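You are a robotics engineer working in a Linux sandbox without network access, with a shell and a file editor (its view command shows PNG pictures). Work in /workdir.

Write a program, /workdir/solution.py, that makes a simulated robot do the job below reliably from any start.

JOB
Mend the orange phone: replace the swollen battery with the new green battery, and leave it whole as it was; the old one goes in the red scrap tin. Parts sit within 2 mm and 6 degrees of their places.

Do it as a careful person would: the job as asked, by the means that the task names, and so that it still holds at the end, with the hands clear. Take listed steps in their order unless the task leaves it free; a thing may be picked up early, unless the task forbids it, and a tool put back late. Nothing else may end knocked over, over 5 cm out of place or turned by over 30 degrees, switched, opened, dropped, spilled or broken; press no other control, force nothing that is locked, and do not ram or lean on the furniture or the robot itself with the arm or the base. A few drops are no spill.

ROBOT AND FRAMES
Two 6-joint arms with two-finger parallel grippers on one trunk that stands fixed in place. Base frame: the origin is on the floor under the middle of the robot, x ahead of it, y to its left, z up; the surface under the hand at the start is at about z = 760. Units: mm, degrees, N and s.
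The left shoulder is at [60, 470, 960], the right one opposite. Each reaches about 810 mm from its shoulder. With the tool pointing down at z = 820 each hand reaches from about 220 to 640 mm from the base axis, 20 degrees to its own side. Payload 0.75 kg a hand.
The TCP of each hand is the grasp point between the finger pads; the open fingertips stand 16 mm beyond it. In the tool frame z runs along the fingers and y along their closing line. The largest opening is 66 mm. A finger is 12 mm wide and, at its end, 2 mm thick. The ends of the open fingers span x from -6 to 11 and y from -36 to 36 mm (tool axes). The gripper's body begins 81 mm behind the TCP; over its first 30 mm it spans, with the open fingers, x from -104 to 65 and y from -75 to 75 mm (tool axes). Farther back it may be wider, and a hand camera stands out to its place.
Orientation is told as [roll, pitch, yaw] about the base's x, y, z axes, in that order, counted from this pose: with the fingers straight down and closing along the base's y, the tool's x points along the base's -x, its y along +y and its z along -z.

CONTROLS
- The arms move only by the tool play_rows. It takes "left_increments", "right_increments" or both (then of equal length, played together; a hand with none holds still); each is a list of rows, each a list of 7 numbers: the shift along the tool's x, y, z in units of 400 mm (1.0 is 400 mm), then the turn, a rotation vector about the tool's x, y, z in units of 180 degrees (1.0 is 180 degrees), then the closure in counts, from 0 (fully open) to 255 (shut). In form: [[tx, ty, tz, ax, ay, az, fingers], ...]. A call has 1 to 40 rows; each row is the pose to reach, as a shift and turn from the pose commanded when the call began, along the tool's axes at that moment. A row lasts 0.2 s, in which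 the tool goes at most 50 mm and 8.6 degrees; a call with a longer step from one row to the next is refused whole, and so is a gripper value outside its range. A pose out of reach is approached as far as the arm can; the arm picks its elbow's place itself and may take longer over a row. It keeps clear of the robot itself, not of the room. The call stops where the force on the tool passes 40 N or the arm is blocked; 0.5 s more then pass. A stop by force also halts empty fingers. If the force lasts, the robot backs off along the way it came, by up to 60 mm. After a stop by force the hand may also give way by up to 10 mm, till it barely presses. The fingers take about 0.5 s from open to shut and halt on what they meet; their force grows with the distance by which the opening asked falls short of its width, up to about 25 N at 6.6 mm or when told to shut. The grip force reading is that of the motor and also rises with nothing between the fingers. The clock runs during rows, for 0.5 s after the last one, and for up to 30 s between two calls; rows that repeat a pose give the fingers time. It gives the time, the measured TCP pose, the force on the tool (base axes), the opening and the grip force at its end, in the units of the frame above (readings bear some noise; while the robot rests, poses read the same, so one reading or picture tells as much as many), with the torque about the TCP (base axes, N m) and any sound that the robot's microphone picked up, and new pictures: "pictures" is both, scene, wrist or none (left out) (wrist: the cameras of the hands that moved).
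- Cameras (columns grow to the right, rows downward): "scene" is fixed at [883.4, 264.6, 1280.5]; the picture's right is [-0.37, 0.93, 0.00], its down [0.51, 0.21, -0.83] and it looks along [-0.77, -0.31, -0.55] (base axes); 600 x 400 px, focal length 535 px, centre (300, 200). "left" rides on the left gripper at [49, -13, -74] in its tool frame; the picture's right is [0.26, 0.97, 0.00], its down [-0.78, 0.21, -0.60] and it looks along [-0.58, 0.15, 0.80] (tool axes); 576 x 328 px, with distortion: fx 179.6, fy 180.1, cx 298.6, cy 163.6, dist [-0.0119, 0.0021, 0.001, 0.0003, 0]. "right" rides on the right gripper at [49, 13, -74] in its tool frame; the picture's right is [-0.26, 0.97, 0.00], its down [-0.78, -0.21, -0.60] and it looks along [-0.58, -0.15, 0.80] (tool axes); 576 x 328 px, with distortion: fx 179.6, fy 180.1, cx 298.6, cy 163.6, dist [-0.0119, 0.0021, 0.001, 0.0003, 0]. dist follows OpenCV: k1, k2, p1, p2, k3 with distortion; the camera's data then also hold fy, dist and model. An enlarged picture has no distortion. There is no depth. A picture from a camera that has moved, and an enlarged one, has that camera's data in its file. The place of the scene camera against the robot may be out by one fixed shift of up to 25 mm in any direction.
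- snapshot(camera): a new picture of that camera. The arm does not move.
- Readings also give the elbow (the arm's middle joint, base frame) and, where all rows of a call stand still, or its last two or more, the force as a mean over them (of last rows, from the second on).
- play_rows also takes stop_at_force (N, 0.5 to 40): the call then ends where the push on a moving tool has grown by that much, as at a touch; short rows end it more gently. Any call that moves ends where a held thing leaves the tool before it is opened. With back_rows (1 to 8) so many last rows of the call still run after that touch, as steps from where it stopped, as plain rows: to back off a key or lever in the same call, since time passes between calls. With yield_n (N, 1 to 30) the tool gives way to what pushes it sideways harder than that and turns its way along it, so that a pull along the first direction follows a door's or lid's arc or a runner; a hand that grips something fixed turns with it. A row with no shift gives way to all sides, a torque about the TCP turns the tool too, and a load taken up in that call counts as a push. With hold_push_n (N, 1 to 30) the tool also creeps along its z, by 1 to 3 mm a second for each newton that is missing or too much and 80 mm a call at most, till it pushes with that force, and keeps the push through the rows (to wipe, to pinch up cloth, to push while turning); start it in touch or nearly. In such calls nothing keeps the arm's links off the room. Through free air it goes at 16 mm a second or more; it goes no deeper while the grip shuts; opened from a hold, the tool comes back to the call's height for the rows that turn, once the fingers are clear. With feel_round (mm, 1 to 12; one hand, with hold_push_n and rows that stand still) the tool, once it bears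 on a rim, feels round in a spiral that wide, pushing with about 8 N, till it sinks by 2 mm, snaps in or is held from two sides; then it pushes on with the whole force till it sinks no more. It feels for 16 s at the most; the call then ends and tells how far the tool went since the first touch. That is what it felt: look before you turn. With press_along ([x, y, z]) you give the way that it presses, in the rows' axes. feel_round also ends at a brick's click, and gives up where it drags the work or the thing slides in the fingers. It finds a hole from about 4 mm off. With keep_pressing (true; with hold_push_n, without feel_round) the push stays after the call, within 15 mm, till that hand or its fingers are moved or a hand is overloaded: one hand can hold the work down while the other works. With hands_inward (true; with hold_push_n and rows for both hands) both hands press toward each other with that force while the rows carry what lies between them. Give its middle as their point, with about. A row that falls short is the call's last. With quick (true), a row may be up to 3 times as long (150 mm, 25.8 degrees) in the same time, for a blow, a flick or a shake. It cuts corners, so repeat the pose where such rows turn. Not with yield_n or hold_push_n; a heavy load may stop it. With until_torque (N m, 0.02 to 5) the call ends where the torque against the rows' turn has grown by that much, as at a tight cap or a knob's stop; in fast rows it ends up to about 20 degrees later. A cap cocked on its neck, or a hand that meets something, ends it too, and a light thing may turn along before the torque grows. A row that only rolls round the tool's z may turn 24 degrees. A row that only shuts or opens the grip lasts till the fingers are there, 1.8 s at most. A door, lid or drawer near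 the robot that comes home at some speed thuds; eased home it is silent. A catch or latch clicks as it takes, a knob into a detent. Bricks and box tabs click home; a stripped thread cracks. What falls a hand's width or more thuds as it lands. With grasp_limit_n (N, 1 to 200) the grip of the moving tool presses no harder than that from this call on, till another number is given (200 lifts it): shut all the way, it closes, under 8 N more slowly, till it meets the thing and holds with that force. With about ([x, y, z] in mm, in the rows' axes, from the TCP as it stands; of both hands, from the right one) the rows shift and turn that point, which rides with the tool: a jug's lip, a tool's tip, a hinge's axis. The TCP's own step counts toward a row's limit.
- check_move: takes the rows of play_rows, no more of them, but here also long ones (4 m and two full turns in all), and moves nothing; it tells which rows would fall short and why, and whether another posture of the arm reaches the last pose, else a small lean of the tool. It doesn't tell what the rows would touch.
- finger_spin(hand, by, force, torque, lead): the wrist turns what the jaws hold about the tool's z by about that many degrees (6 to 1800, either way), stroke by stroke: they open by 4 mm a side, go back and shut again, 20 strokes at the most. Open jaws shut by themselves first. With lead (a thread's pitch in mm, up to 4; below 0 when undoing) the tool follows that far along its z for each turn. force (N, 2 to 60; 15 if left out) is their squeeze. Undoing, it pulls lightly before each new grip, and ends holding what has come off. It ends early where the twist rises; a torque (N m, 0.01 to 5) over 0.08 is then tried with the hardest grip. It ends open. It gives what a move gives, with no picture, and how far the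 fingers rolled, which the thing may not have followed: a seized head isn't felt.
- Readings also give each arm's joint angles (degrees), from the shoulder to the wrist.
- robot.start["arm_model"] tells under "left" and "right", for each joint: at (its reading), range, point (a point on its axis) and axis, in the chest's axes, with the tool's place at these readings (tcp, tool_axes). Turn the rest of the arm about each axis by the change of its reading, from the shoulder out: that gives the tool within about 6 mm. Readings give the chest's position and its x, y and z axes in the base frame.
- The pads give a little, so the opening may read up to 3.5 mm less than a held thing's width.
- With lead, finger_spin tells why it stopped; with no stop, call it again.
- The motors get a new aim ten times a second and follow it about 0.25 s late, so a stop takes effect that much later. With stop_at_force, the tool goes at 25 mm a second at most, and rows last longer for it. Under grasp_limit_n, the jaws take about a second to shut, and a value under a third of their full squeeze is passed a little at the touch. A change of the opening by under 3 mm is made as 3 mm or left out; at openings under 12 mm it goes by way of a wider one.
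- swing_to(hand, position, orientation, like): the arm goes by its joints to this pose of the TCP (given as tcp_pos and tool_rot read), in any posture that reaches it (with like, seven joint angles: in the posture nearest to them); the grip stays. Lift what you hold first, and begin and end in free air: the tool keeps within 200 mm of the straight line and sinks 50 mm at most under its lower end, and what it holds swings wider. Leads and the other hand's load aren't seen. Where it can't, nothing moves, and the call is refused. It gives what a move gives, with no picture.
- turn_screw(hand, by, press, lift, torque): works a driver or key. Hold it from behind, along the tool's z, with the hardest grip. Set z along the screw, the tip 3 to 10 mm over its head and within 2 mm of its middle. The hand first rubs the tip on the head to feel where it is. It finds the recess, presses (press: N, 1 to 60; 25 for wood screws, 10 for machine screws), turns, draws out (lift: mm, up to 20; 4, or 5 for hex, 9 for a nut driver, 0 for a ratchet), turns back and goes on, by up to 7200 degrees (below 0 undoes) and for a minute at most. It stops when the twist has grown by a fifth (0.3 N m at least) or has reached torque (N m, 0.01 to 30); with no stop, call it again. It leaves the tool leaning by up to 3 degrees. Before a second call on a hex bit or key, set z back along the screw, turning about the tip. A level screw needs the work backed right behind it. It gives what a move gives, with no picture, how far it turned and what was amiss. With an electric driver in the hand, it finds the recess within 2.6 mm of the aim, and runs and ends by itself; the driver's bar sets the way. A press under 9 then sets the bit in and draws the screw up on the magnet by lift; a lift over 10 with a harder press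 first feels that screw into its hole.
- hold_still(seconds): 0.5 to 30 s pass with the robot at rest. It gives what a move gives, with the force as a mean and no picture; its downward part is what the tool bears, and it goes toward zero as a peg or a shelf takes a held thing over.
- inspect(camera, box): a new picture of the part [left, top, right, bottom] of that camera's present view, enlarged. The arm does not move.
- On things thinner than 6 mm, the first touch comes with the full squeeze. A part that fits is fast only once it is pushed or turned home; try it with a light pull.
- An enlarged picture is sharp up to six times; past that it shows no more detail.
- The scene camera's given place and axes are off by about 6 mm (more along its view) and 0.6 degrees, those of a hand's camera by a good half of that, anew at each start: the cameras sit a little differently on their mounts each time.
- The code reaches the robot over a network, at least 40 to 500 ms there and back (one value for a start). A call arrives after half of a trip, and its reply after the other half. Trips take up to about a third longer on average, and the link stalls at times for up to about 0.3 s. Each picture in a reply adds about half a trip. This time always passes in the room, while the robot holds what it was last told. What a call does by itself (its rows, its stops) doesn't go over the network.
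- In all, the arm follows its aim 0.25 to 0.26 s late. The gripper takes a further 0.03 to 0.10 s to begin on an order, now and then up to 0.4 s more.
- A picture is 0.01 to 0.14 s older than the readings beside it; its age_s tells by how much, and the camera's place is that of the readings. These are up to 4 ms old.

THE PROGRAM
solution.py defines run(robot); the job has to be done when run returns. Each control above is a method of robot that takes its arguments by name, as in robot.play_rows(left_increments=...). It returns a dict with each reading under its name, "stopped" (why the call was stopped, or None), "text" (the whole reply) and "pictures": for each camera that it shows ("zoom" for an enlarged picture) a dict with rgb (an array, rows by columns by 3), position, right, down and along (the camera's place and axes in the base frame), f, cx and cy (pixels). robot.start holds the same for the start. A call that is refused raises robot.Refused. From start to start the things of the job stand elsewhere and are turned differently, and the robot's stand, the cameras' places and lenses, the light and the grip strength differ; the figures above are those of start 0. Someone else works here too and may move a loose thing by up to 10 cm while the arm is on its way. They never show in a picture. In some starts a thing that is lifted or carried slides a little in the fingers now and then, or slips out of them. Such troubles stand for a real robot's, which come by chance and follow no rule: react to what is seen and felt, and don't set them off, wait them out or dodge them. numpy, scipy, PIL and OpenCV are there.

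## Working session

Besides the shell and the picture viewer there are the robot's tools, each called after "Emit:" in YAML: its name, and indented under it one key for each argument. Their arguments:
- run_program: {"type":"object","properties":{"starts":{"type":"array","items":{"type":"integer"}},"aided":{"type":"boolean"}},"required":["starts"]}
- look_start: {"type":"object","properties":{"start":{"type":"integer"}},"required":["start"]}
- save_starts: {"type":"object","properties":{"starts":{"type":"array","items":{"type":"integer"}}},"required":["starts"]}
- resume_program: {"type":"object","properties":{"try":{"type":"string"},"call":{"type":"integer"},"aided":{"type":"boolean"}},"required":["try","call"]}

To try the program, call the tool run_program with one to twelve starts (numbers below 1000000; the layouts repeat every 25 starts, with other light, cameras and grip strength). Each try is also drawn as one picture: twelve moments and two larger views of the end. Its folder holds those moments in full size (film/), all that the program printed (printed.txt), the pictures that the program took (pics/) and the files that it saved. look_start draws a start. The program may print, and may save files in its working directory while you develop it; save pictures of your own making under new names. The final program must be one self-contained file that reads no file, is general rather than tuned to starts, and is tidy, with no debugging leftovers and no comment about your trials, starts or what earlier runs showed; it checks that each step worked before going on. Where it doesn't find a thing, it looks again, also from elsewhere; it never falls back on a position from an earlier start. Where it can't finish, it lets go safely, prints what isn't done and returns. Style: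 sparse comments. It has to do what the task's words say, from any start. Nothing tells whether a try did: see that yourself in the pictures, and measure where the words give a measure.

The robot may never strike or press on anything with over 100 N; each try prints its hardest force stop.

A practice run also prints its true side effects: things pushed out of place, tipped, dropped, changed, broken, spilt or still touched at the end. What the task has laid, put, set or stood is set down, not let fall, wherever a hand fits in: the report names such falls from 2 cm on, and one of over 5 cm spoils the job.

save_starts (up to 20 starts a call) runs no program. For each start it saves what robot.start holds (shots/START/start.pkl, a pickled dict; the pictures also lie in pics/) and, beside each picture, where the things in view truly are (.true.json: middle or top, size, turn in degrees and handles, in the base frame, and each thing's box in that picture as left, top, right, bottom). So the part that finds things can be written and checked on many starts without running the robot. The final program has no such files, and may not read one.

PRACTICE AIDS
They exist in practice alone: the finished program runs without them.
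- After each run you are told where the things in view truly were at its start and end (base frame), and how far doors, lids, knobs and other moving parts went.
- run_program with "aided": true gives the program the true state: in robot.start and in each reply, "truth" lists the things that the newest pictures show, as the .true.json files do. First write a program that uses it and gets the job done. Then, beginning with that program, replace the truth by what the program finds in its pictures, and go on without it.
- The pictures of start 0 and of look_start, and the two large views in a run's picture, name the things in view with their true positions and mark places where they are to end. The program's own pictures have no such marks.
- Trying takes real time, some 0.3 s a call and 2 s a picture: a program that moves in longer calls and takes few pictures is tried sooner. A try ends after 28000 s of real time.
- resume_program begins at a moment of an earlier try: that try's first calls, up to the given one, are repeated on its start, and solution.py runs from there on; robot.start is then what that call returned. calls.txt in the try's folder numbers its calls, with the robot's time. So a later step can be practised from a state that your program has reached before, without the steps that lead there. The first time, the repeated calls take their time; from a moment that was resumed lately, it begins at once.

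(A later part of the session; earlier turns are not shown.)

```bash
cd /workdir && cat src/bench.py src/plan.py src/dev.py
```

```text
class Thing:
    """A thing where it was last seen; `place` is its pose in the hand or the phone that has it, if any.

    `misses` counts the looks that failed, `upsets` the drops and failed grips after which it may lie askew.
    Its `grips` also serve to seat it, its `spares` only to move it. Its `kind` is its `back` while it lies upside down.
    """

    def __init__(s, name, kind, back=None, z=BENCH, grips=(), spares=(), seat=None, pull=None):
        s.name, s.kind, s.front, s.back, s.seat, s.pull = name, kind, kind, back, seat, pull
        s.grips, s.spares = list(grips), list(spares)
        s.within, s.place, s.misses, s.upsets = None, pose(420, 60, z), 1, 0

    @property
    def T(s):
        return s.place if s.within is None else s.within.T @ s.place

    @T.setter
    def T(s, T):
        s.place = T if s.within is None else inv(s.within.T) @ T

    def pass_to(s, within):
        T, s.within = s.T, within
        s.T = T

    def clamped(s):
        """The pose with its sides flat between the jaws that hold it."""
        G = inv(s.place) @ DOWN
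        turn = pose(yaw=90 * round(heading(G) / 90))
        G = inv(turn) @ G
        return s.within.T @ inv(turn @ tips(G[0, 3], 0, G[2, 3], -math.degrees(math.asin(G[2, 0]))))

    def box(s):
        return apply(s.T, s.kind.corners)

    def footprint(s, T):
        return apply(pose(*T[:2, 3], BENCH, yaw=heading(T)), s.kind.sole)

    def gap(s, P):
        """The distance of points from the thing's box, below zero inside it."""
        local = apply(inv(level(s.T)), P)
        out = np.maximum(s.kind.low - local, local - s.kind.high)
        out[..., 2] = local[..., 2] - s.kind.top
        return np.linalg.norm(np.maximum(out, 0), axis=-1) + np.minimum(out.max(-1), 0)

    def tried(s, grip):
        """Makes a grip dearer, and after an upset all grips at the same place."""
        def spot(G):
            return G[0, 3], s.kind.span(G)

        for known in (s.grips, s.spares):
            known[:] = [(cost + 0.4 * (G is grip) + 0.7 * (s.upsets and spot(G) == spot(grip)), G) for cost, G in known]

    def covers(s, T):
        return s.gap(np.r_[T[:2, 3], BENCH]) < 0


def cast(eye, P, z):
    """Where points appear at this height, seen from the eye."""
    return eye + (P - eye) * (z - eye[2]) / (P[..., 2:] - eye[2])


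def at_height(pic, T, z):
    return pose(*cast(pic.place[:3, 3], T[:3, 3], z), yaw=heading(T))


class Bench:
    """A map of how far each place on the bench is from its edge and from clutter."""
    XS, YS = np.arange(150, 700, CELL), np.arange(-450, 520, CELL)

    def __init__(s, pic, things):
        P = lattice(s.XS, s.YS, (BENCH,)).reshape(len(s.XS), -1, 3)
        rgb = cv2.medianBlur(sample(pic.rgb, pic.pixels(P), outside=0), 5)
        total = rgb.sum(-1) + 30
        covered = np.zeros(total.shape, np.uint8)
        for thing in things:
            cells = s.cells(cast(pic.place[:3, 3], thing.box(), BENCH))
            cv2.fillConvexPoly(covered, cv2.convexHull(cells.astype(np.int32)), 1)
        beside = (cv2.dilate(covered, square(31)) > 0) & (total > 60)
        covered = cv2.dilate(covered, square(17)) > 0
        beside &= ~covered
        hue, light = (rgb[..., 0] - rgb[..., 1]) / total, total / np.median(total[beside])
        even = cv2.morphologyEx(light, cv2.MORPH_GRADIENT, square(5)) < 0.2
        bare = even & (light > 0.68) & (np.abs(hue - np.median(hue[beside])) < 0.05)
        labels = cv2.connectedComponents(cv2.morphologyEx((bare | covered).astype(np.uint8), cv2.MORPH_OPEN, square(9)))[1]
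        bare = labels == np.bincount(labels[covered]).argmax()
        holes = cv2.connectedComponents((~bare).astype(np.uint8))[1]
        bare |= ~np.isin(holes, holes[cv2.erode((~bare).astype(np.uint8), square(8)) > 0])
        hull = np.zeros(total.shape, np.uint8)
        cv2.fillConvexPoly(hull, cv2.convexHull(np.argwhere(bare & ~covered)[:, ::-1].astype(np.int32)), 1)
        s.room = cv2.distanceTransform(np.pad(hull * bare, 1), cv2.DIST_L2, 5)[1:-1, 1:-1] * CELL
        s.ends = s.YS[np.flatnonzero(hull.any(0))[[0, -1]]]
        s.shift = np.zeros(3)

    def cells(s, P):
        return (P[..., 1::-1] - (s.YS[0], s.XS[0])) / CELL

    def margin(s, P):
        return sample(s.room, s.cells(P - s.shift), outside=0)


HOLD = tips(30, 0, 3.5, 32)
BAY = pose(-10, 0, 6.5)
CARRY = BENCH + 36
PLAY = 11
END_GRIP = tips(20, 0, 4.5, 33)
STANDING_UP = [tips(20, 0, 12 + 46 * math.sin(math.radians(a)), 33 - a) for a in (0, 30, 60, 93)]
LAYING_OVER = [tips(22 + 46 * math.cos(math.radians(a)), 0, 46 * math.sin(math.radians(a)), a / 4 - 83) for a in range(93, 166, 12)]


def grips(places, height, pitches, yaws=(0, 180), cost=0):
    """Poses of the fingertips on a thing, each with a cost that grows along the lists."""
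    return [(cost + 0.5 * i + 0.1 * j + 0.3 * k, tips(u, 0, height + 5 * abs(math.sin(math.radians(p))), p, yaw))
            for i, u in enumerate(places) for j, p in enumerate(pitches) for k, yaw in enumerate(yaws)]


def crowding(gap, least, ample):
    return np.where(gap < least, np.inf, 3 * rise(gap, ample, least) ** 2)


def cheapest(options, what):
    best = min(options, key=lambda option: option[0], default=(np.inf,))
    if best[0] == np.inf:
        raise Trouble('found no ' + what)
    return best


class Site:
    """The things on the bench, and the choice of places, hands and grips for them."""

    def __init__(s, hands):
        s.hands, s.bench = hands, None
        pitches = (10, 0, 20, -10, 30, -20)
        handling = dict(grips=grips((0,), 1.6, pitches), seat=BAY, pull=tips(-2, 0, 1.8, 18, 180),
                        spares=grips((-14, 12), 1.6, pitches, cost=1.2) + grips((0,), 1.6, pitches, (90, -90), 1.5))
        s.phone = Thing('phone', SHUT, grips=grips((0, 14), 2.5, (0, 10, -10, 20, 30, -20)))
        s.door = Thing('door', DOOR, grips=grips((-8,), 0.7, (20, 10, 30, 0), (180,)),
                       spares=grips((-8, -32, 14), 0.7, pitches, (180, 0), 0.6), seat=pose(z=9), pull=tips(-8, 0, 1.2, 21, 180))
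        s.old = Thing('swollen battery', OLD, OLD_BACK, **handling)
        s.new = Thing('new battery', NEW, NEW_BACK, BENCH + REST.top, **handling)
        s.tin, s.rest = Thing('tin', TIN), Thing('battery rest', REST)
        s.things = [s.phone, s.new, s.tin, s.door, s.old, s.rest]
        for part in (s.door, s.old):
            s.assign(part, s.phone, part.seat)

    def assign(s, thing, within, place):
        thing.within, thing.place, thing.misses, thing.upsets = within, place, 0, 0
        s.phone.kind = shut_phone(s.door.place) if s.door.within is s.phone else OPEN

    def lying(s, but=None):
        return [thing for thing in s.things if thing.within is None and thing is not but]

    def held(s, hand):
        return next((thing for thing in s.things if thing.within is hand), None)

    def clear(s, thing):
        return all(other.gap(thing.footprint(thing.T)).min() > 8 for other in s.lying(but=thing))

    def doubtful(s, thing, T):
        """The label in the empty bay looks much like the swollen battery."""
        return thing is s.old and thing.within is None and s.phone.covers(T)

    def find(s, pic, thing, near, reach, tilt=3):
        found = candidates(pic, thing.kind, near, reach, tilt)
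        return max(found, key=lambda f: f[0] - 0.3 * s.doubtful(thing, f[1]))[1] if found else None

    def scrapped(s):
        note('scrapped', s.tin.gap(s.old.box() * (1, 1, 0)).max(), (s.old.T - s.tin.T)[2, 3])  #DEV
        overhang = s.tin.gap(s.old.box() * (1, 1, 0)).max()
        return overhang < 3 and (s.old.T - s.tin.T)[2, 3] < (9 if overhang < -2 else 6)

    def places(s, thing, headings, centre=(400, 20), span=(140, 300)):
        """Level poses on the bench that are free for a thing, each with a cost for being cramped."""
        middles = lattice(*(c + np.arange(-r, r + 1, 10) for c, r in zip(centre, span)), (BENCH,))
        found = []
        for yaw in headings:
            R = pose(yaw=yaw)[:3, :3]
            P = middles[:, None] + thing.kind.sole @ R.T
            cost = crowding(s.bench.margin(P).min(1), 12, 50)
            for other in s.lying(but=thing):
                cost += crowding(other.gap(P).min(1), 10, 45)
            found += [(c, frame(R, p)) for c, p in zip(cost, middles) if c < np.inf]
        return found

    def clearances(s, thing, T, grip):
        """The other things, each with its distance from the open fingers."""
        fingers = [finger_corners(thing.kind.span(grip) + PLAY, side, (0, 8, 16, 24, 32)) for side in (-1, 1)]
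        P = apply(T @ grip, np.vstack(fingers))
        return [(other, other.gap(P).min()) for other in s.lying(but=thing) if not other.covers(T)]

    def hindrance(s, thing, T, grip):
        return sum(3 * rise(gap, 12, 0) ** 2 for _, gap in s.clearances(thing, T, grip))

    def overtopped(s, thing, grip):
        """By how much the things near the open fingers stand higher than the one to be gripped."""
        tops = [other.box()[:, 2].max() for other, gap in s.clearances(thing, thing.T, grip) if gap < 12]
        return np.clip(max(tops, default=0) - thing.box()[:, 2].max(), 0, 20)

    def hemming(s, thing, grip, near):
        """The other things this near the open fingers, if the thing lies flat on the bench beside them."""
        if thing.within or any(other.covers(thing.T) for other in s.lying(but=thing)):
            return []
        return [other for other, gap in s.clearances(thing, thing.T, grip)
                if gap < near and lean_of(thing.T) < (20 if other is s.tin else 9)]

    def way_out(s, hand, thing, grip):
        """The shift along the closing line that gives a thing the most room."""
        def room(shift):
            T = thing.T @ frame(p=shift * grip[:3, 1])
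            sole = thing.footprint(T)
            gap = min(s.bench.margin(sole).min() + 8, *(other.gap(sole).min() for other in s.lying(but=thing)))
            return gap - abs(shift) / 5 - 2 * s.hindrance(thing, T, grip) - hand.strain(level(T) @ grip)

        return max((0, -12, 12, -20, 20), key=room)

    def route(s, thing, start, goals, seating=False):
        """The best way to bring a thing to one of the goals: its cost, the hand, the grip and the goal."""
        best = np.inf, None, None, None
        ways = [(cost + hand.strain(start @ grip, goal @ grip), hand, grip, goal)
                for hand in s.hands for cost, grip in thing.grips + thing.spares * (not seating) for goal in goals]
        for cost, hand, grip, goal in sorted(ways, key=lambda way: way[0]):
            if cost >= best[0]:
                break
            cost += s.hindrance(thing, start, grip) + s.hindrance(thing, goal, grip)
            best = min(best, (cost, hand, grip, goal), key=lambda way: way[0])
        return best

    def stopover(s, thing, goals, seating):
        """A place to change hands or grips on the way to the goals."""
        places = sorted(s.places(thing, range(0, 360, 30), span=(140, 120)), key=lambda place: place[0] + place[1][0, 3] / 100)
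        ways = ((cost + s.route(thing, thing.T, [T])[0] + s.route(thing, T, goals, seating)[0], T) for cost, T in places[:700:7])
        return cheapest(ways, f'way to carry the {thing.name}')[1]

    def roles(s, T):
        """The cost of opening the phone at this pose, the hand that holds it down and the hand that pulls."""
        return min(((holder.strain(T @ HOLD) + max(worker.strain(T @ part.seat @ part.pull) for part in (s.door, s.old)), holder, worker)
                    for holder, worker in (s.hands, s.hands[::-1])), key=lambda roles: roles[0])

    def in_tin(s):
        return [level(s.tin.T) @ pose(z=4, yaw=yaw) for yaw in range(0, 360, 30)]

    def workplace(s):
        """A pose of the phone that both hands reach well, near to the tin and the new battery."""
        def onward(T):
            worker, pull = s.roles(T)[2], s.old.pull
            to_tin = min(worker.strain(T @ BAY @ pull, goal @ pull) for goal in s.in_tin())
            return min(to_tin, 3) + min(s.route(s.new, s.new.T, [T @ BAY], True)[0], 4) + min(s.route(s.phone, s.phone.T, [T])[0], 5)

        headings = [side + turn for side in (-90, 90) for turn in range(-40, 41, 10)]
        places = [(cost + s.roles(T)[0] + s.hindrance(s.phone, T, HOLD), T) for cost, T in s.places(s.phone, headings, (360, 0), (100, 100))
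                  if s.roles(T)[0] < np.inf]
        places = sorted(places, key=lambda place: place[0])[:600:3]
        return cheapest(((cost + onward(T), T) for cost, T in places), 'place on the bench that both hands reach')[1]

    def aside(s, thing, onward=lambda T: 0):
        """A free place near the hand for what it holds."""
        hand, T = thing.within, thing.T
        grip = inv(thing.place)
        places = [(cost + onward(P), P) for cost, P in s.places(thing, heading(T) + np.arange(-90, 91, 30))]
        return cheapest(((cost + 2 * hand.effort(P @ grip) + np.linalg.norm((P - T)[:2, 3]) / 150 + (1 - P[:3, 0] @ T[:3, 0]) / 2, P)
                         for cost, P in places), f'free place for the {thing.name}')[1]

    def turning(s, T):
        """The cost of turning a battery over at this pose, the hand for it and the pose with the end to be gripped ahead."""
        def cost(hand, A):
            path = [A @ G for G in (END_GRIP, STANDING_UP[1], LAYING_OVER[0], LAYING_OVER[-1])]
            return 2 * hand.strain(*path) + rise(s.bench.margin(apply(A, [(140, 0, 0), (-110, 0, 0)])), 30, 0).sum()

        return min(((cost(hand, A), hand, A) for hand in s.hands for A in (T, T @ pose(yaw=180))), key=lambda way: way[0])

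    def lookout(s, part):
        """Where to hold a part near its seat so that the hand sees most of the phone; after a miss, a new place."""
        hand, grip, seat = part.within, inv(part.place), s.phone.T @ part.seat
        marks = np.vstack(list(OPEN.patches.values()))[::5]
        P = apply(raised(s.phone.T, OPEN.face), marks * (1, 1, 0))
        options = []
        for u, v in lattice(range(-45, 46, 15), range(-75, 76, 25)):
            T = pose(*seat[:2, 3], CARRY, yaw=heading(seat)) @ pose(u, v)
            unseen = np.average(~hand.would_see(T @ grip, P, apply(T, part.kind.corners)), weights=np.abs(marks[:, 2]))
            overhang = rise(s.bench.margin(apply(T, part.kind.sole)).min(), 25, 0)
            way = np.linalg.norm((T - part.T)[:2, 3])
            options.append((5 * (unseen + overhang) + hand.effort(T @ grip) + way / 300 + s.phone.misses * (way < 40), T))
        return cheapest(options, 'view of the phone')[1]

    def near(s, thing, home):
        """The free place nearest to where a thing lay."""
        places = s.places(thing, [heading(home)], home[:2, 3], (100, 100))
        return cheapest(((cost + np.linalg.norm((T - home)[:2, 3]) / 4, T) for cost, T in places), f'free place for the {thing.name}')[1]

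    def parking(s, hand, eye):
        """A pose to the hand's own side in which the arm hides the work least from the scene camera."""
        targets = np.vstack([lattice((300, 400, 500), (-100, 0, 100), (BENCH,))] + [thing.T[:3, 3] for thing in s.lying()])
        rays = (targets - eye) / np.linalg.norm(targets - eye, axis=1)[:, None]
        side = 1 if hand.side == 'left' else -1
        options = []
        for x, y, z in lattice((230, 300, 370, 440), (220, 280, 340), (960, 1060)):
            T = tips(x, side * y, z)
            if hand.strain(T) < np.inf:
                joints = np.vstack([hand.chain.forward(hand.chain.guess(T))[2], T[:3, 3]])
                links = np.linspace(joints[1:-1], joints[2:], 6).reshape(-1, 1, 3)
                hidden = rise(np.linalg.norm(np.cross(links - eye, rays), axis=-1).min(0), 130, 40).sum()
                outside = max(y + 70 - abs(s.bench.ends[int(side > 0)]), 0)
                options.append((hidden + outside / 10 + np.linalg.norm((x - 300, y - 280, z - 960)) / 200, T))
        return cheapest(options, 'place to park')[1]

import pickle, glob, os
np.set_printoptions(suppress=True, precision=1, linewidth=200)
MOVES = []
VERBOSE = [False]

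import builtins
def print(*a, quiet=False):
    with open('log.txt', 'a') as f:
        builtins.print(*a, file=f)
    if not quiet and str(a[0]).startswith(('Trouble', 'Done', 'Not done')):
        builtins.print(*a)

def note(*a):
    print('  ', *[round(float(x), 2) if isinstance(x, float) else ' '.join(str(x).split()) for x in a])

def rel(T):
    return np.r_[T[:3, 3], Rotation.from_matrix(T[:3, :3]).as_euler('xyz', degrees=True)]

def reltip(T):
    return rel(T @ DOWN)

def log(rig, part, reply):
    extra = [l for l in reply['text'].split('\n') if not l.startswith(('left_', 'right_', 'time_s', 'chest', 'stops so')) and 'joints allow' not in l]
    for h in part:
        MOVES.append((h.side, h.q.copy(), h.aim.copy(), h.force.copy(), len(part[h])))
        if VERBOSE[0] or extra:
            print(f"#{rig.robot.n} t{reply['time_s']} {h.side} at", h.T[:3, 3], 'lag', error(h.T, h.command)[:3], 'F', h.force, 'q', h.q, 'aim', h.aim - h.q, 'open', h.opening, extra or '')

SHORT = {'orange phone': 'phone', 'orange battery door': 'door', 'swollen battery': 'old', 'new green battery': 'new', 'red scrap tin': 'tin', 'battery rest': 'rest'}

class Counted:
    def __init__(s, robot, n=0):
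        s._r, s.n, s.start, s.Refused = robot, n, robot.start, robot.Refused
        s.truth = {}
        s.keep(robot.start)
    def keep(s, r):
        s.t = r.get('time_s', getattr(s, 't', 0))
        for t in r.get('truth', []):
            if t['name'] in SHORT and 'centre' in t:
                s.truth[SHORT[t['name']]] = t
        s.seen = [SHORT[t['name']] for t in r.get('truth', []) if t['name'] in SHORT and 'centre' in t]
    def __getattr__(s, k):
        f = getattr(s._r, k)
        def g(*a, **kw):
            s.n += 1
            r = f(*a, **kw)
            s.keep(r)
            return r
        return g
    def show(s, *names):
        print('   truth:', ' | '.join(f"{n} {[int(x) for x in t['centre']]} y{t['yaw'] + 90:.0f} t{t['tilt']}" for n, t in s.truth.items() if n in (names or ('phone', 'door', 'old', 'new'))))
    def true(s, name):
        t = s.truth[name]
        T = pose(*t['centre'][:2], t['foot_top_z'][0], yaw=t['yaw'] + 90)
        return T @ pose(15) if name == 'door' else T

class Saver(pickle.Pickler):
    def persistent_id(s, o):
        if isinstance(o, Kind):
            return next((k for k in 'OPEN DOOR NEW OLD TIN REST NEW_BACK OLD_BACK'.split() if globals()[k] is o), 'SHUT')
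        return 'robot' if isinstance(o, Counted) else None
    def reducer_override(s, o):
        if isinstance(o, Picture):
            return Picture, (o.data,), dict(place=o.place)
        if isinstance(o, type) and o.__name__ in globals() and globals()[o.__name__] is o and o.__module__ == Rig.__module__:
            return eval, (f'__import__("builtins").SOL["{o.__name__}"]',)
        return NotImplemented

def save(name, robot, state):
    with open(name + '.pkl', 'wb') as f:
        pickle.dump((robot.n, robot.truth), f)
        Saver(f).dump(state)
    print('CHECKPOINT', name, robot.n)

def load(robot, run, name):
    builtins.SOL = globals()
    with open(sorted(glob.glob(f'/workdir/runs/{run}*'))[-1] + f'/{name}.pkl', 'rb') as f:
        n, truth = pickle.load(f)
        robot = Counted(robot, n)
        robot.truth = {**truth, **robot.truth}
        u = pickle.Unpickler(f)
        u.persistent_load = lambda k: robot if k == 'robot' else globals()[k]
        return robot, u.load()

def draw(pic, name, z=1.5):
    im = cv2.resize(pic.rgb[..., ::-1].astype(np.uint8), None, fx=z, fy=z, interpolation=cv2.INTER_CUBIC)
    L = getattr(pic, 'last', None)
    if L:
        for p, o, sh, r in zip(L['uv'], L['ok'], L['shown'], L['res']):
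            c = (255, 0, 0) if not sh else (0, 255, 0) if o and abs(r) < 0.6 else (0, 255, 255) if o and abs(r) < 1.2 else (0, 0, 255)
            cv2.circle(im, tuple(int(x) for x in np.clip((p + 0.5) * z, -9999, 9999)), 1, c, -1)
    cv2.imwrite(name + '.jpg', im)



def seen(job, hand, pic, thing, T, share, what):
    n = job.robot.n
    key = {'swollen battery': 'old', 'new battery': 'new'}.get(thing.name, thing.name)
    side = hand.side if hand else ''
    share = np.round(share, 2).tolist()
    if T is None:
        note(f'#{n}', side, what, key, 'NOT FOUND', share)
    elif hand:
        note(f'#{n}', side, what, key, 'at', rel(T), 'tip', reltip(inv(T) @ hand.T), share)
    elif moved(T, thing.T):
        note(f'#{n}', what, key, 'MOVED to', rel(T), 'from', rel(thing.T), share)
    if hand:
        draw(pic, f'fit{n:03d}_{key}_{what}', 1)
    kind = next((k for k in 'OPEN DOOR NEW OLD TIN REST NEW_BACK OLD_BACK'.split() if globals()[k] is thing.kind), 'SHUT')
    with open('looks.pkl', 'ab') as f:
        pickle.dump(dict(n=n, side=side, what=what, kind=kind, place=pic.place, hidden=cv2.imencode('.png', pic.hidden.astype(np.uint8))[1],
                         expected=thing.T, T=T, share=share, truth={k: dict(v) for k, v in job.robot.truth.items()}, hand=hand and hand.T), f)

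def troubled(job):
    print(f'   at call {job.robot.n}', [(h.side, h.T[:3, 3], h.opening, h.force) for h in job.hands])
    if job.robot.truth: job.robot.show()

def begin(job, name):
    print(f'== {name}  (call {job.robot.n}, t {job.robot.t})')
    if job.robot.truth: job.robot.show()
    save('step' + name.split()[0] + name.split()[-1], job.robot, job)
```

```bash
cd /workdir && sed -n 1,300p src/job.py
```

```text
LOOK = 45
ATTEMPTS = 12
PULLS = [(4, 0, 0)] + [(1.5, 0, 0)] * 5 + [(1.5, 1.5, 0)] * 7 + [(1, 1.5, 1.5)] * 16


class Job:
    def __init__(s, robot):
        s.robot, s.rig = robot, Rig(robot)
        s.hands = s.rig.hands
        s.site = site = Site(s.hands)
        s.phone, s.door, s.old, s.new, s.tin = site.phone, site.door, site.old, site.new, site.tin
        s.scene = Picture(robot.start['pictures']['scene'])
        s.shift, s.home = np.zeros(3), None

    # Seeing

    def glance(s, things, fresh=False):
        """Checks with the scene camera where these things lie, and gives those that it sees."""
        s.scene = Picture(s.rig.call('snapshot', camera='scene')['pictures']['scene'])
        s.scene.place[:3, 3] += s.shift
        for held in filter(None, map(s.site.held, s.hands)):
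            s.scene.hide(held.box())
        found = {thing: s.site.find(s.scene, thing, thing.T, 330 if thing.misses else 130) for thing in things}
        for thing, T in found.items():
            seen(s, None, s.scene, thing, T, 0, 'scene')  #DEV
            if T is not None and (fresh or thing.misses or moved(T, thing.T) and moved(thing.kind.end_for_end(T), thing.T)):
                thing.T = at_height(s.scene, T, thing.T[2, 3])
        return [thing for thing in things if found[thing] is not None]

    def survey(s, fresh=False):
        """Finds the loose things again; the hands look for what stays missing."""
        things = [thing for thing in s.site.lying(but=s.site.rest) if thing is not s.old or thing.misses]
        found = s.glance(things, fresh)
        for thing in things:
            if thing.misses > (thing in found):
                s.hunt(thing)
        if s.new.within is None and not s.new.upsets and s.new.T[2, 3] > BENCH + REST.top - 4:
            s.site.rest.T = raised(level(s.new.T), BENCH - s.new.T[2, 3])

    def hunt(s, thing):
        stands = sorted(lattice((280, 380), (-200, -70, 70, 200)), key=lambda p: np.linalg.norm(p + (60, 0) - thing.T[:2, 3]))
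        for x, y in stands:
            hand = s.hands[int(y < 0)]
            s.fly(hand, tips(x, y, BENCH + 110))
            pic = s.view(hand)
            s.park(hand)
            for z in (thing.T[2, 3], BENCH):
                T = s.site.find(pic, thing, pose(x + 60, y, z, yaw=heading(thing.T)), 180)
                note('hunt', thing.name, x, y, pic.found)  #DEV
                if T is not None:
                    thing.T, thing.misses = T, 0
                    return
        raise Trouble(f'the {thing.name} is not to be seen')

    def view(s, hand, around=None, part=None):
        """A picture in which the part under the hand is measured anew and then left out."""
        part = part or s.site.held(hand)
        pic = hand.picture(around if around is None or part is None else np.vstack([around, part.box()]))
        if part:
            if part.within is hand:
                T, share = track(pic, [part.clamped()], part.kind, (0.3, 3, 2))
            else:
                T, share = track(pic, [part.T], part.kind, (2, 2, 10))
            seen(s, hand, pic, part, T, share, 'held')  #DEV
            if share > 0.5:
                part.T = T
            pic.hide(part.box())
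        return pic

    def measure(s, pic, thing, T, tilt):
        """Refines a thing's pose, or gives None. An upset part may lean or lie upside down, a refitted door sit askew."""
        upset = thing.upsets and thing is not s.phone
        turns = (15, 15, 20) if upset else (tilt, tilt, 20)
        T, share = track(pic, [T], thing.kind, turns)
        if upset and thing.back:
            side = thing.front if printed(pic, T) else thing.back
            if side is not thing.kind:
                thing.kind, T, share = side, facing(pic, at_height(pic, T, thing.T[2, 3]), side, thing.T), 0
                note('SIDE', thing.name, 'front' if side is thing.front else 'back')  #DEV
        if share < (0.95 if upset else 0.8):
            leans = lattice((-14, 0, 14), (-14, 0, 14)) if upset else [(0, 0)]
            T, share = track(pic, [T] + [level(T) @ pose(0, 0, 0, *lean) for lean in leans], thing.kind, turns)
        if upset and share < 0.9:
            T, share = track(pic, [T, facing(pic, T, thing.kind, T)], thing.kind, turns)
        if share < 0.88 and thing is s.phone is s.door.within and s.snapped():
            cap, offset, better = max(gauge(pic, T), gauge(pic, T @ pose(yaw=180)), key=lambda result: result[2])
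            note('GAUGE', undelta(offset), share, better)  #DEV
            if better > max(share + 0.1, 0.8):
                T, share = cap, better
                s.site.assign(s.door, s.phone, offset @ s.door.seat)
        pic.share = share  #DEV
        fit(pic, T, thing.kind.edges, (2,), (50, 50, 50, *turns))  #DEV
        return T if share > (0.8 if s.site.doubtful(thing, T) else 0.62) else None

    def look(s, hand, thing, reach=0, part=None):
        """Measures a thing from the hand; with a reach, after searching that far round where it should be."""
        T, tilt = thing.T, 1
        truing = reach and thing is s.phone and not s.site.held(hand)
        if reach:
            pic = s.view(hand, part=part)
            for dz, tilt in ((0, 2), (10, 15), (-12, 2)):
                T = s.site.find(pic, thing, raised(thing.T, dz), reach, tilt)
                if T is not None:
                    break
            seen(s, hand, pic, thing, T, pic.found, 'wide')  #DEV
        if T is not None:
            pic = s.view(hand, apply(T, thing.kind.corners), part)
            T = s.measure(pic, thing, T, 15 if truing else tilt)
            seen(s, hand, pic, thing, T, pic.share, 'zoom')  #DEV
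        if T is None:
            thing.misses += 1
            raise Trouble(f'the {thing.name} is not where it was')
        if truing and lean_of(hand.raw(T)) < 10 and abs(T[2, 3] - BENCH) < 18:
            T = hand.true_up(T)
            note(hand.side, 'skew', rel(frame(hand.skew))[3:], 'lift', hand.lift)  #DEV
        thing.T, thing.misses = T, 0

    def approach(s, hand, thing, go, reach=130):
        """Goes to where a thing should be and looks, until it is there."""
        for looks_left in (2, 1, 0):
            expected = thing.T
            go()
            try:
                s.look(hand, thing, reach)
            except Trouble:
                if not (looks_left and s.site.held(hand)):
                    raise
                s.glance([thing])
            else:
                if not moved(thing.T, expected, 30):
                    return
        raise Trouble(f'the {thing.name} does not stay put')

    def visit(s, thing):
        _, hand, grip, _ = cheapest([s.site.route(thing, thing.T, [thing.T])], f'way to reach the {thing.name}')
        s.approach(hand, thing, lambda: s.fly(hand, raised(level(thing.T) @ grip, LOOK + 15)))
        return hand

    # Moving

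    def fly(s, hand, goal):
        way = [raised(T, BENCH + 70 - T[2, 3]) for T in (hand.T, goal) if T[2, 3] < BENCH + 62]
        hand.travel(*way, goal)

    def park(s, hand):
        goal = s.site.parking(hand, s.scene.place[:3, 3])
        if np.linalg.norm((goal - hand.T)[:3, 3]) > 30:
            hand.asked = WIDE
            s.fly(hand, goal)

    def draw_clear(s, hand, thing, grip, near):
        """Slides a thing away from what hems it in, under one fingertip as the jaws close. Tells whether it did."""
        shift = s.site.hemming(thing, grip, near) and s.site.way_out(hand, thing, grip)
        if not shift:
            return False
        opening = min(2 * abs(shift) + hand.span / 2 + 4, WIDE)
        beside = level(thing.T) @ frame(grip[:3, :3], (thing.kind.middle or 0, 0, 0)) @ pose(0, np.sign(shift) * opening / 2)
        hand.travel(thing.T @ raised(grip, 34))
        hand.jaws(opening)
        hand.travel(raised(beside, 32))
        hand.settle(raised(beside, 26), (2, 2, 3))
        hand.lower(raised(beside, -12), 2.5)
        hand.jaws(opening - 2 * abs(shift))
        note('drawn', shift, hand.force)  #DEV
        thing.T = level(thing.T) @ frame(p=shift * grip[:3, 1])
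        hand.travel(raised(hand.T, 30))
        return True

    def take(s, hand, thing, grip, may_slide=True):
        sight = s.phone if thing is s.door and thing.within is s.phone else thing
        planned, hand.span = thing.T, thing.kind.span(grip)
        hand.asked = hand.span + PLAY
        s.approach(hand, sight, lambda: s.fly(hand, raised(thing.T @ grip, LOOK)), 35 if thing.within else 130)
        if moved(thing.T, planned, 35):
            raise Trouble(f'the {thing.name} lies elsewhere')
        if thing.upsets and may_slide and s.draw_clear(hand, thing, grip, 2):
            return s.take(hand, thing, grip, may_slide=False)
        if 0 < thing.upsets < 5 and s.tin in s.site.hemming(thing, grip, 2):
            raise Trouble(f'the {thing.name} lies too close to the tin')
        above = thing.kind.top + 6 - grip[2, 3]
        hover = above + 4 + s.site.overtopped(thing, grip)
        for height, tolerance in [(above, (2, 2, 3))] + [(0, (1, 1, 0.7))] * 4:
            if hover:
                hand.travel(thing.T @ raised(grip, hover))
            hand.settle(thing.T @ raised(grip, height), tolerance)
            s.look(hand, sight)
            off = np.abs(error(inv(thing.T) @ hand.T, grip))
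            if np.all(off < (2, 2, 1.2, 3, 4, 3)):
                break
            hover = off[2] + 2 if hand.force[2] > TOUCH else 0
            if hover and off[2] > height + tolerance[2] + 0.5:
                s.rig.relax(hand)
                if may_slide and s.draw_clear(hand, thing, grip, 12):
                    return s.take(hand, thing, grip, may_slide=False)
                hand.jaws(max(hand.asked - 4.5, hand.span + 2))
                note('narrowed', hand.opening)  #DEV
        if np.any(off[:3] > (5, 4, 4 if thing.within is None and s.site.clear(thing) else 2.5)):
            raise Trouble(f'the fingers do not get to the {thing.name}')
        if hand.force[2] > 2 * TOUCH:
            s.rig.relax(hand)
        hand.jaws(0)
        if not hand.holds():
            raise Trouble(f'the fingers missed the {thing.name}')
        s.look(hand, sight)

    def release(s, hand):
        if hand.asked == 0:
            s.rig.relax(hand)
            hand.jaws(min(hand.opening + PLAY, WIDE))
        thing = s.site.held(hand)
        if thing:
            thing.pass_to(None)
            thing.upsets = int(not s.site.clear(thing))
        if hand.T[2, 3] < BENCH + 45:
            hand.travel(raised(hand.T, BENCH + 55 - hand.T[2, 3]))

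    def carry(s, thing, goal):
        """Brings a held thing over a goal, just high enough to clear all that lies on the bench."""
        hand = thing.within
        for T, speed in ((thing.T, 8), (goal, 15)):
            hand.travel(raised(T, CARRY - T[2, 3]) @ inv(thing.place), speed=speed, load=apply(thing.place, thing.kind.corners))
            if not hand.holds():
                raise Trouble(f'the {thing.name} has slipped')

    def lay(s, thing, goal):
        hand = thing.within
        s.view(hand, thing.box())
        hand.travel(raised(goal, 9) @ inv(thing.place), speed=10)
        hand.lower(raised(goal, -12) @ inv(thing.place))
        s.release(hand)
        thing.T = goal
        s.look(hand, thing, 130)

    def put(s, thing, goal):
        s.carry(thing, goal)
        s.lay(thing, goal)

    def fetch(s, thing, goals, seating=False):
        """Takes a thing with a hand and a grip that get it to one of the goals, by way of a free place if need be."""
        awkward = seating and thing.within is None and thing.upsets > 1
        if awkward or s.site.route(thing, thing.T, goals, seating)[0] == np.inf:
            stop = s.site.stopover(thing, goals, seating)
            hand = s.fetch(thing, [stop])
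            s.put(thing, stop)
            s.park(hand)
        cost, hand, grip, _ = cheapest([s.site.route(thing, thing.T, goals, seating)], f'grip for the {thing.name}')
        note('fetch', thing.name, hand.side, reltip(grip), cost)  #DEV
        thing.tried(grip)
        try:
            s.take(hand, thing, grip)
        finally:
            thing.upsets += 1
        s.site.assign(thing, hand, inv(hand.T) @ thing.T)
        return hand

    def turn_over(s, part):
        """Sets a held battery down, takes it by one end, stands it on the other and lays it over."""
        carrier = part.within
        s.put(part, s.site.aside(part, lambda T: s.site.turning(T)[0]))
        s.park(carrier)
        _, hand, part.T = cheapest([s.site.turning(level(part.T))], f'way to turn the {part.name} over')
        s.take(hand, part, END_GRIP)
        T = level(part.T)
        try:
            hand.travel(*(T @ G for G in STANDING_UP), speed=10)
            hand.picture()  #DEV
            hand.lower(T @ raised(LAYING_OVER[0], -12))
            hand.picture()  #DEV
            foot = frame(p=(hand.T - T @ LAYING_OVER[0])[:3, 3] - 4 * UP) @ T
            hand.travel(*(foot @ G for G in LAYING_OVER), speed=5)
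            note('laid over', rel(inv(T) @ foot), reltip(inv(T) @ hand.T), hand.force, hand.opening)  #DEV
            hand.picture()  #DEV
            part.kind = part.front
        finally:
            part.upsets = 1
        s.release(hand)

    def pull_out(s, part):
        """One hand holds the phone down while the other pulls a latched part off it."""
        if s.site.roles(s.phone.T)[0] + s.site.hindrance(s.phone, s.phone.T, HOLD) > 2.5 or not s.site.clear(s.phone):
            s.shift_phone(s.site.workplace())
        _, holder, worker = cheapest([s.site.roles(s.phone.T)], 'way to reach the phone with both hands')
        s.take(holder, s.phone, HOLD)
        for _ in range(6):
            if holder.force[2] < 17:
                s.rig.load({holder: UP * (holder.force[2] - 21) * 0.6})
        s.rig.catches = 0
        s.take(worker, part, part.pull)
        start, place, gap = worker.T, inv(worker.T) @ part.T, (worker.T - holder.T)[2, 3]

        def parted():
            return (worker.T - holder.T)[2, 3] > gap + 10 and holder.holds()

        try:
            s.rig.relax(worker)
            for up, down, apart in PULLS:
                apart = apart * s.phone.T[:3, 0]
                s.rig.load({worker: up * UP - apart, holder: apart - down * UP * (holder.force[2] < 25.5)})
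```

```bash
cd /workdir && sed -n 300,570p src/job.py; cat dev/lib.py
```

```text
                s.rig.load({worker: up * UP - apart, holder: apart - down * UP * (holder.force[2] < 25.5)})
                if s.rig.catches < 0:
                    worker.travel(raised(start, 22), speed=5)
                note('pull', worker.T[2, 3] - start[2, 3], worker.force, np.linalg.norm(worker.force), 'at', worker.T[:3, 3], 'holder', holder.T[:3, 3], holder.force, s.rig.catches)  #DEV
                if parted() or np.linalg.norm(worker.force) > 31 or not (worker.holds() and holder.holds()):
                    break
        finally:
            if parted() and worker.holds() or s.rig.catches < 0 and not worker.holds():
                s.site.assign(part, worker, place)
        if part.within is s.phone:
            raise Trouble(f'the {part.name} did not come loose')
        s.release(holder)
        s.park(holder)

    def shift_phone(s, goal):
        note('phone to', rel(goal))  #DEV
        hand = s.fetch(s.phone, [goal])
        if s.home is None:
            s.home = level(s.phone.T)
        s.put(s.phone, goal)
        s.park(hand)

    def misfit(s, part):
        """How far a part is from its seat, against what a snap needs."""
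        off = undelta(inv(s.phone.T @ part.seat) @ part.T)
        note('misfit', off)  #DEV
        return (np.abs(off) / (1.3, 1.0, 3.0, 5, 4, 2.5)).max()

    def snapped(s):
        return s.rig.catches > 0

    def whole(s):
        return s.door.within is s.phone and s.snapped() and s.misfit(s.door) < 1.2

    def line_up(s, hand, part):
        """Sets a held part lightly on its seat, again and again until it lies true."""
        def aim(back, up):
            return s.phone.T @ pose(-back * (part is s.door), 0, up) @ part.seat @ inv(part.place)

        hand.travel(aim(4, 14), speed=10)
        hand.settle(aim(3, 9), (1.5, 1.5, 2))
        for attempt in range(5):
            s.look(hand, s.phone)
            hand.settle(aim(1.5, 4), (0.6, 0.6, 1))
            s.look(hand, s.phone)
            hand.lower(aim(0.6, -3), 1.2)
            s.look(hand, s.phone)
            if s.snapped() or s.misfit(part) < 1 + 0.2 * attempt:
                return
            hand.travel(raised(hand.T, 5))
            hand.travel(aim(1.5, 5))
        raise Trouble(f'the {part.name} does not line up')

    def press(s, hand, limit):
        for _ in range(14):
            if s.snapped() or hand.force[2] > limit:
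                break
            s.rig.load({hand: -3 * UP})
            note('press', hand.T[:3, 3], hand.force, s.rig.catches)  #DEV

    def in_seat(s, hand, part):
        s.look(hand, s.phone, part=part)
        return s.misfit(part) < 2

    def press_from_above(s, hand, part):
        if not s.in_seat(hand, part):
            raise Trouble(f'the {part.name} is not in its seat')
        top = frame(hand.T[:3, :3], apply(part.T, (part.kind.middle - 2, 0, part.kind.top)))
        hand.jaws(0)
        hand.travel(raised(top, 10), speed=10)
        hand.settle(raised(top, 7), (2, 2, 2))
        hand.lower(raised(top, -6))
        s.press(hand, 32)
        s.rig.relax(hand)
        hand.travel(raised(hand.T, 45))
        hand.jaws(WIDE)

    def tug(s, hand, part):
        """Lifts a part that lies on the phone; if the phone comes along, it is fast and is set down again."""
        home = level(s.phone.T)
        hand.travel(raised(hand.T, 12), speed=4)
        s.phone.T = raised(s.phone.T, 6)
        s.look(hand, s.phone, 40)
        note('tug', (part.T - s.phone.T @ part.seat)[:3, 3])  #DEV
        if np.linalg.norm((part.T - s.phone.T @ part.seat)[:3, 3]) > 6:
            return False
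        s.rig.catches = 1
        s.site.assign(part, s.phone, part.seat)
        s.phone.pass_to(hand)
        s.lay(s.phone, home)
        return True

    def seat(s, part):
        """Fits a part and presses it home. If no snap is heard, the next attempt tries it with a light pull."""
        if part.within is s.phone and s.snapped():
            return
        hand = s.fetch(part, [s.phone.T @ part.seat], seating=True)
        if part.kind is part.back:
            s.turn_over(part)
            raise Trouble(f'the {part.name} lay upside down')
        if s.phone.covers(part.T) and s.tug(hand, part):
            return
        s.approach(hand, s.phone, lambda: s.carry(part, s.site.lookout(part)))
        s.carry(part, s.phone.T @ part.seat)
        s.rig.catches, seated = 0, False
        try:
            s.line_up(hand, part)
            s.press(hand, 26)
            s.release(hand)
            if not s.snapped():
                s.press_from_above(hand, part)
                seated = s.in_seat(hand, part)
        finally:
            if seated or s.snapped():
                s.site.assign(part, s.phone, part.seat)
        if not s.snapped():
            raise Trouble(f'the {part.name} was not heard to snap in')
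        s.look(hand, s.phone)

    def empty_hands(s):
        s.rig.relax(*(hand for hand in s.hands if hand.asked == 0))
        for hand in sorted(s.hands, key=lambda h: s.site.held(h) is not None):
            thing = s.site.held(hand)
            if thing:
                hand.jaws(0)
                if hand.holds():
                    s.glance([other for other in s.site.lying() if other.misses and other.kind.edges])
                    s.put(thing, s.site.aside(thing))
                else:
                    thing.pass_to(None)
                    thing.T, thing.upsets = pose(*thing.T[:2, 3], BENCH, yaw=heading(thing.T)), 1
            s.release(hand)
            s.park(hand)

    def recover(s):
        """Leaves both hands empty and parked, and what they held on the bench."""
        for _ in range(4):
            try:
                return s.empty_hands()
            except (Trouble, s.robot.Refused) as trouble:
                print('Trouble:', trouble)
                troubled(s)  #DEV
        for hand in s.hands:
            with contextlib.suppress(Trouble, s.robot.Refused):
                if s.site.held(hand):
                    hand.lower(raised(hand.T, -60), 3)
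                s.release(hand)

    # The steps

    def get_ready(s):
        """Finds the things, then lines up the hands' cameras with the fingers and the scene camera with the hands."""
        site = s.site
        for thing in (s.phone, s.new, s.tin):
            T = site.find(s.scene, thing, thing.T, 330)
            if T is not None:
                thing.T, thing.misses = at_height(s.scene, T, thing.T[2, 3]), 0
        site.rest.T = raised(s.new.T, -REST.top)
        site.bench = Bench(s.scene, site.lying())
        for hand in s.hands:
            s.park(hand)
        for hand in s.hands:
            s.calibrate(hand)
            s.park(hand)
        s.survey()
        s.park(s.visit(s.phone))
        T = s.phone.T
        s.survey(fresh=True)
        shift = np.r_[(T - s.phone.T)[:2, 3], 0]
        note('shift', shift)  #DEV
        if np.linalg.norm(shift) > 60:
            raise Trouble('the cameras disagree about the phone')
        s.shift += shift
        site.bench.shift = s.shift
        s.survey(fresh=True)

    def calibrate(s, hand):
        ground = Thing('ground', Kind(-20, 70, 65, 0))
        stands = [(cost + hand.strain(T @ tips(z=90)) + np.linalg.norm((T - hand.T)[:2, 3]) / 300, T)
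                  for cost, T in s.site.places(ground, (-30, 0, 30))]
        for cost, T in sorted(stands, key=lambda stand: stand[0])[:100:20] + [(0, pose(330, 0, BENCH))]:
            if cost < np.inf:
                s.fly(hand, T @ tips(z=90))
                if hand.calibrate():
                    return
        raise Trouble(f'the {hand.side} camera does not make out its fingers')

    def open_phone(s):
        if s.door.within is s.phone:
            s.pull_out(s.door)
        elif s.site.clear(s.door):
            return
        else:
            s.fetch(s.door, [s.door.T])
        s.put(s.door, s.site.aside(s.door))

    def scrap_old(s):
        def goal():
            grip = inv(s.old.place)
            return cheapest(((hand.effort(T @ grip), T) for T in s.site.in_tin()), 'way to the tin')[1]

        def landed(hand):
            if s.tin.covers(s.old.T):
                s.look(hand, s.tin, 40)
            if s.site.scrapped():
                s.old.pass_to(s.tin)
            return s.old.within is s.tin

        if s.old.within is s.phone:
            s.pull_out(s.old)
        elif s.old.within is None:
            hand = s.visit(s.old)
            if not landed(hand):
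                s.park(hand)
                s.fetch(s.old, s.site.in_tin())
        if s.old.within in s.hands:
            hand = s.old.within
            s.approach(hand, s.tin, lambda: s.carry(s.old, goal()))
            s.put(s.old, goal())
            if not landed(hand):
                raise Trouble('the swollen battery does not lie flat in the tin')

    def close_phone(s):
        if s.door.within is s.phone and s.snapped():
            s.park(s.visit(s.phone))
            if not s.whole():
                s.pull_out(s.door)
                s.empty_hands()
        s.seat(s.door)
        if not s.whole():
            raise Trouble('the door sits askew')

    def put_back(s):
        if not s.whole():
            s.close_phone()
            s.empty_hands()
        if s.home is not None and moved(s.phone.T, s.site.near(s.phone, s.home)):
            s.shift_phone(s.site.near(s.phone, s.home))
        if not s.whole():
            raise Trouble('the door no longer sits fast and true')

    def attempt(s, step):
        for _ in range(ATTEMPTS):
            try:
                if s.site.bench:
                    s.survey()
                step()
                for hand in s.hands:
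                    s.park(hand)
                return True
            except (Trouble, s.robot.Refused) as trouble:
                print('Trouble:', trouble)
                troubled(s)  #DEV
                s.recover()
        return False


def run(robot):
    robot = Counted(robot)  #DEV
    job = Job(robot)
    steps = [('find the things', job.get_ready), ('take off the door', job.open_phone),
             ('put the swollen battery in the tin', job.scrap_old), ('fit the new battery', lambda: job.seat(job.new)),
             ('refit the door', job.close_phone), ('put the phone back', job.put_back)]
    for k, (name, step) in enumerate(steps):
        begin(job, name)  #DEV
        if not job.attempt(step):
            print('Not done:', ', '.join(name for name, _ in steps[k:]))
            return
    print('Done.')
import pickle, json, glob, sys, os
G = {'__name__': 'lib'}
for f in os.environ.get('SRC', 'geo see').split():
    exec(compile(open(f'/workdir/src/{f}.py').read(), f'/workdir/src/{f}.py', 'exec'), globals())
np.set_printoptions(suppress=True, precision=1, linewidth=200)
NAMES = {'orange phone': 'phone', 'orange battery door': 'door', 'swollen battery': 'old', 'new green battery': 'new', 'red scrap tin': 'tin', 'battery rest': 'rest'}
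def start(s):
    return pickle.load(open(f'/workdir/shots/{s}/start.pkl', 'rb'))
def truths(s):
    T = json.load(open(f'/workdir/shots/{s}/pics/000_scene.true.json'))
    T = T if isinstance(T, list) else T.get('truth', T.get('things'))
    return {NAMES[t['name']]: pose(*t['centre'][:2], t['foot_top_z'][0], yaw=t['yaw'] + 90) for t in T if t['name'] in NAMES and 'centre' in t}
def sheet(ims, cols, name='m'):
    H = max(i.shape[0] for i in ims); W = max(i.shape[1] for i in ims)
    m = np.zeros((-(-len(ims) // cols) * H, cols * W, 3), np.uint8)
    for k, i in enumerate(ims):
        m[k // cols * H:, k % cols * W:][:i.shape[0], :i.shape[1]] = i if i.ndim == 3 else i[..., None]
    cv2.imwrite(f'/workdir/pics/{name}.png', m[..., ::-1])
def loadpic(path):
    p = json.load(open(path + '.json')); p['rgb'] = cv2.imread(path + '.png')[..., ::-1].copy()
    return p
```

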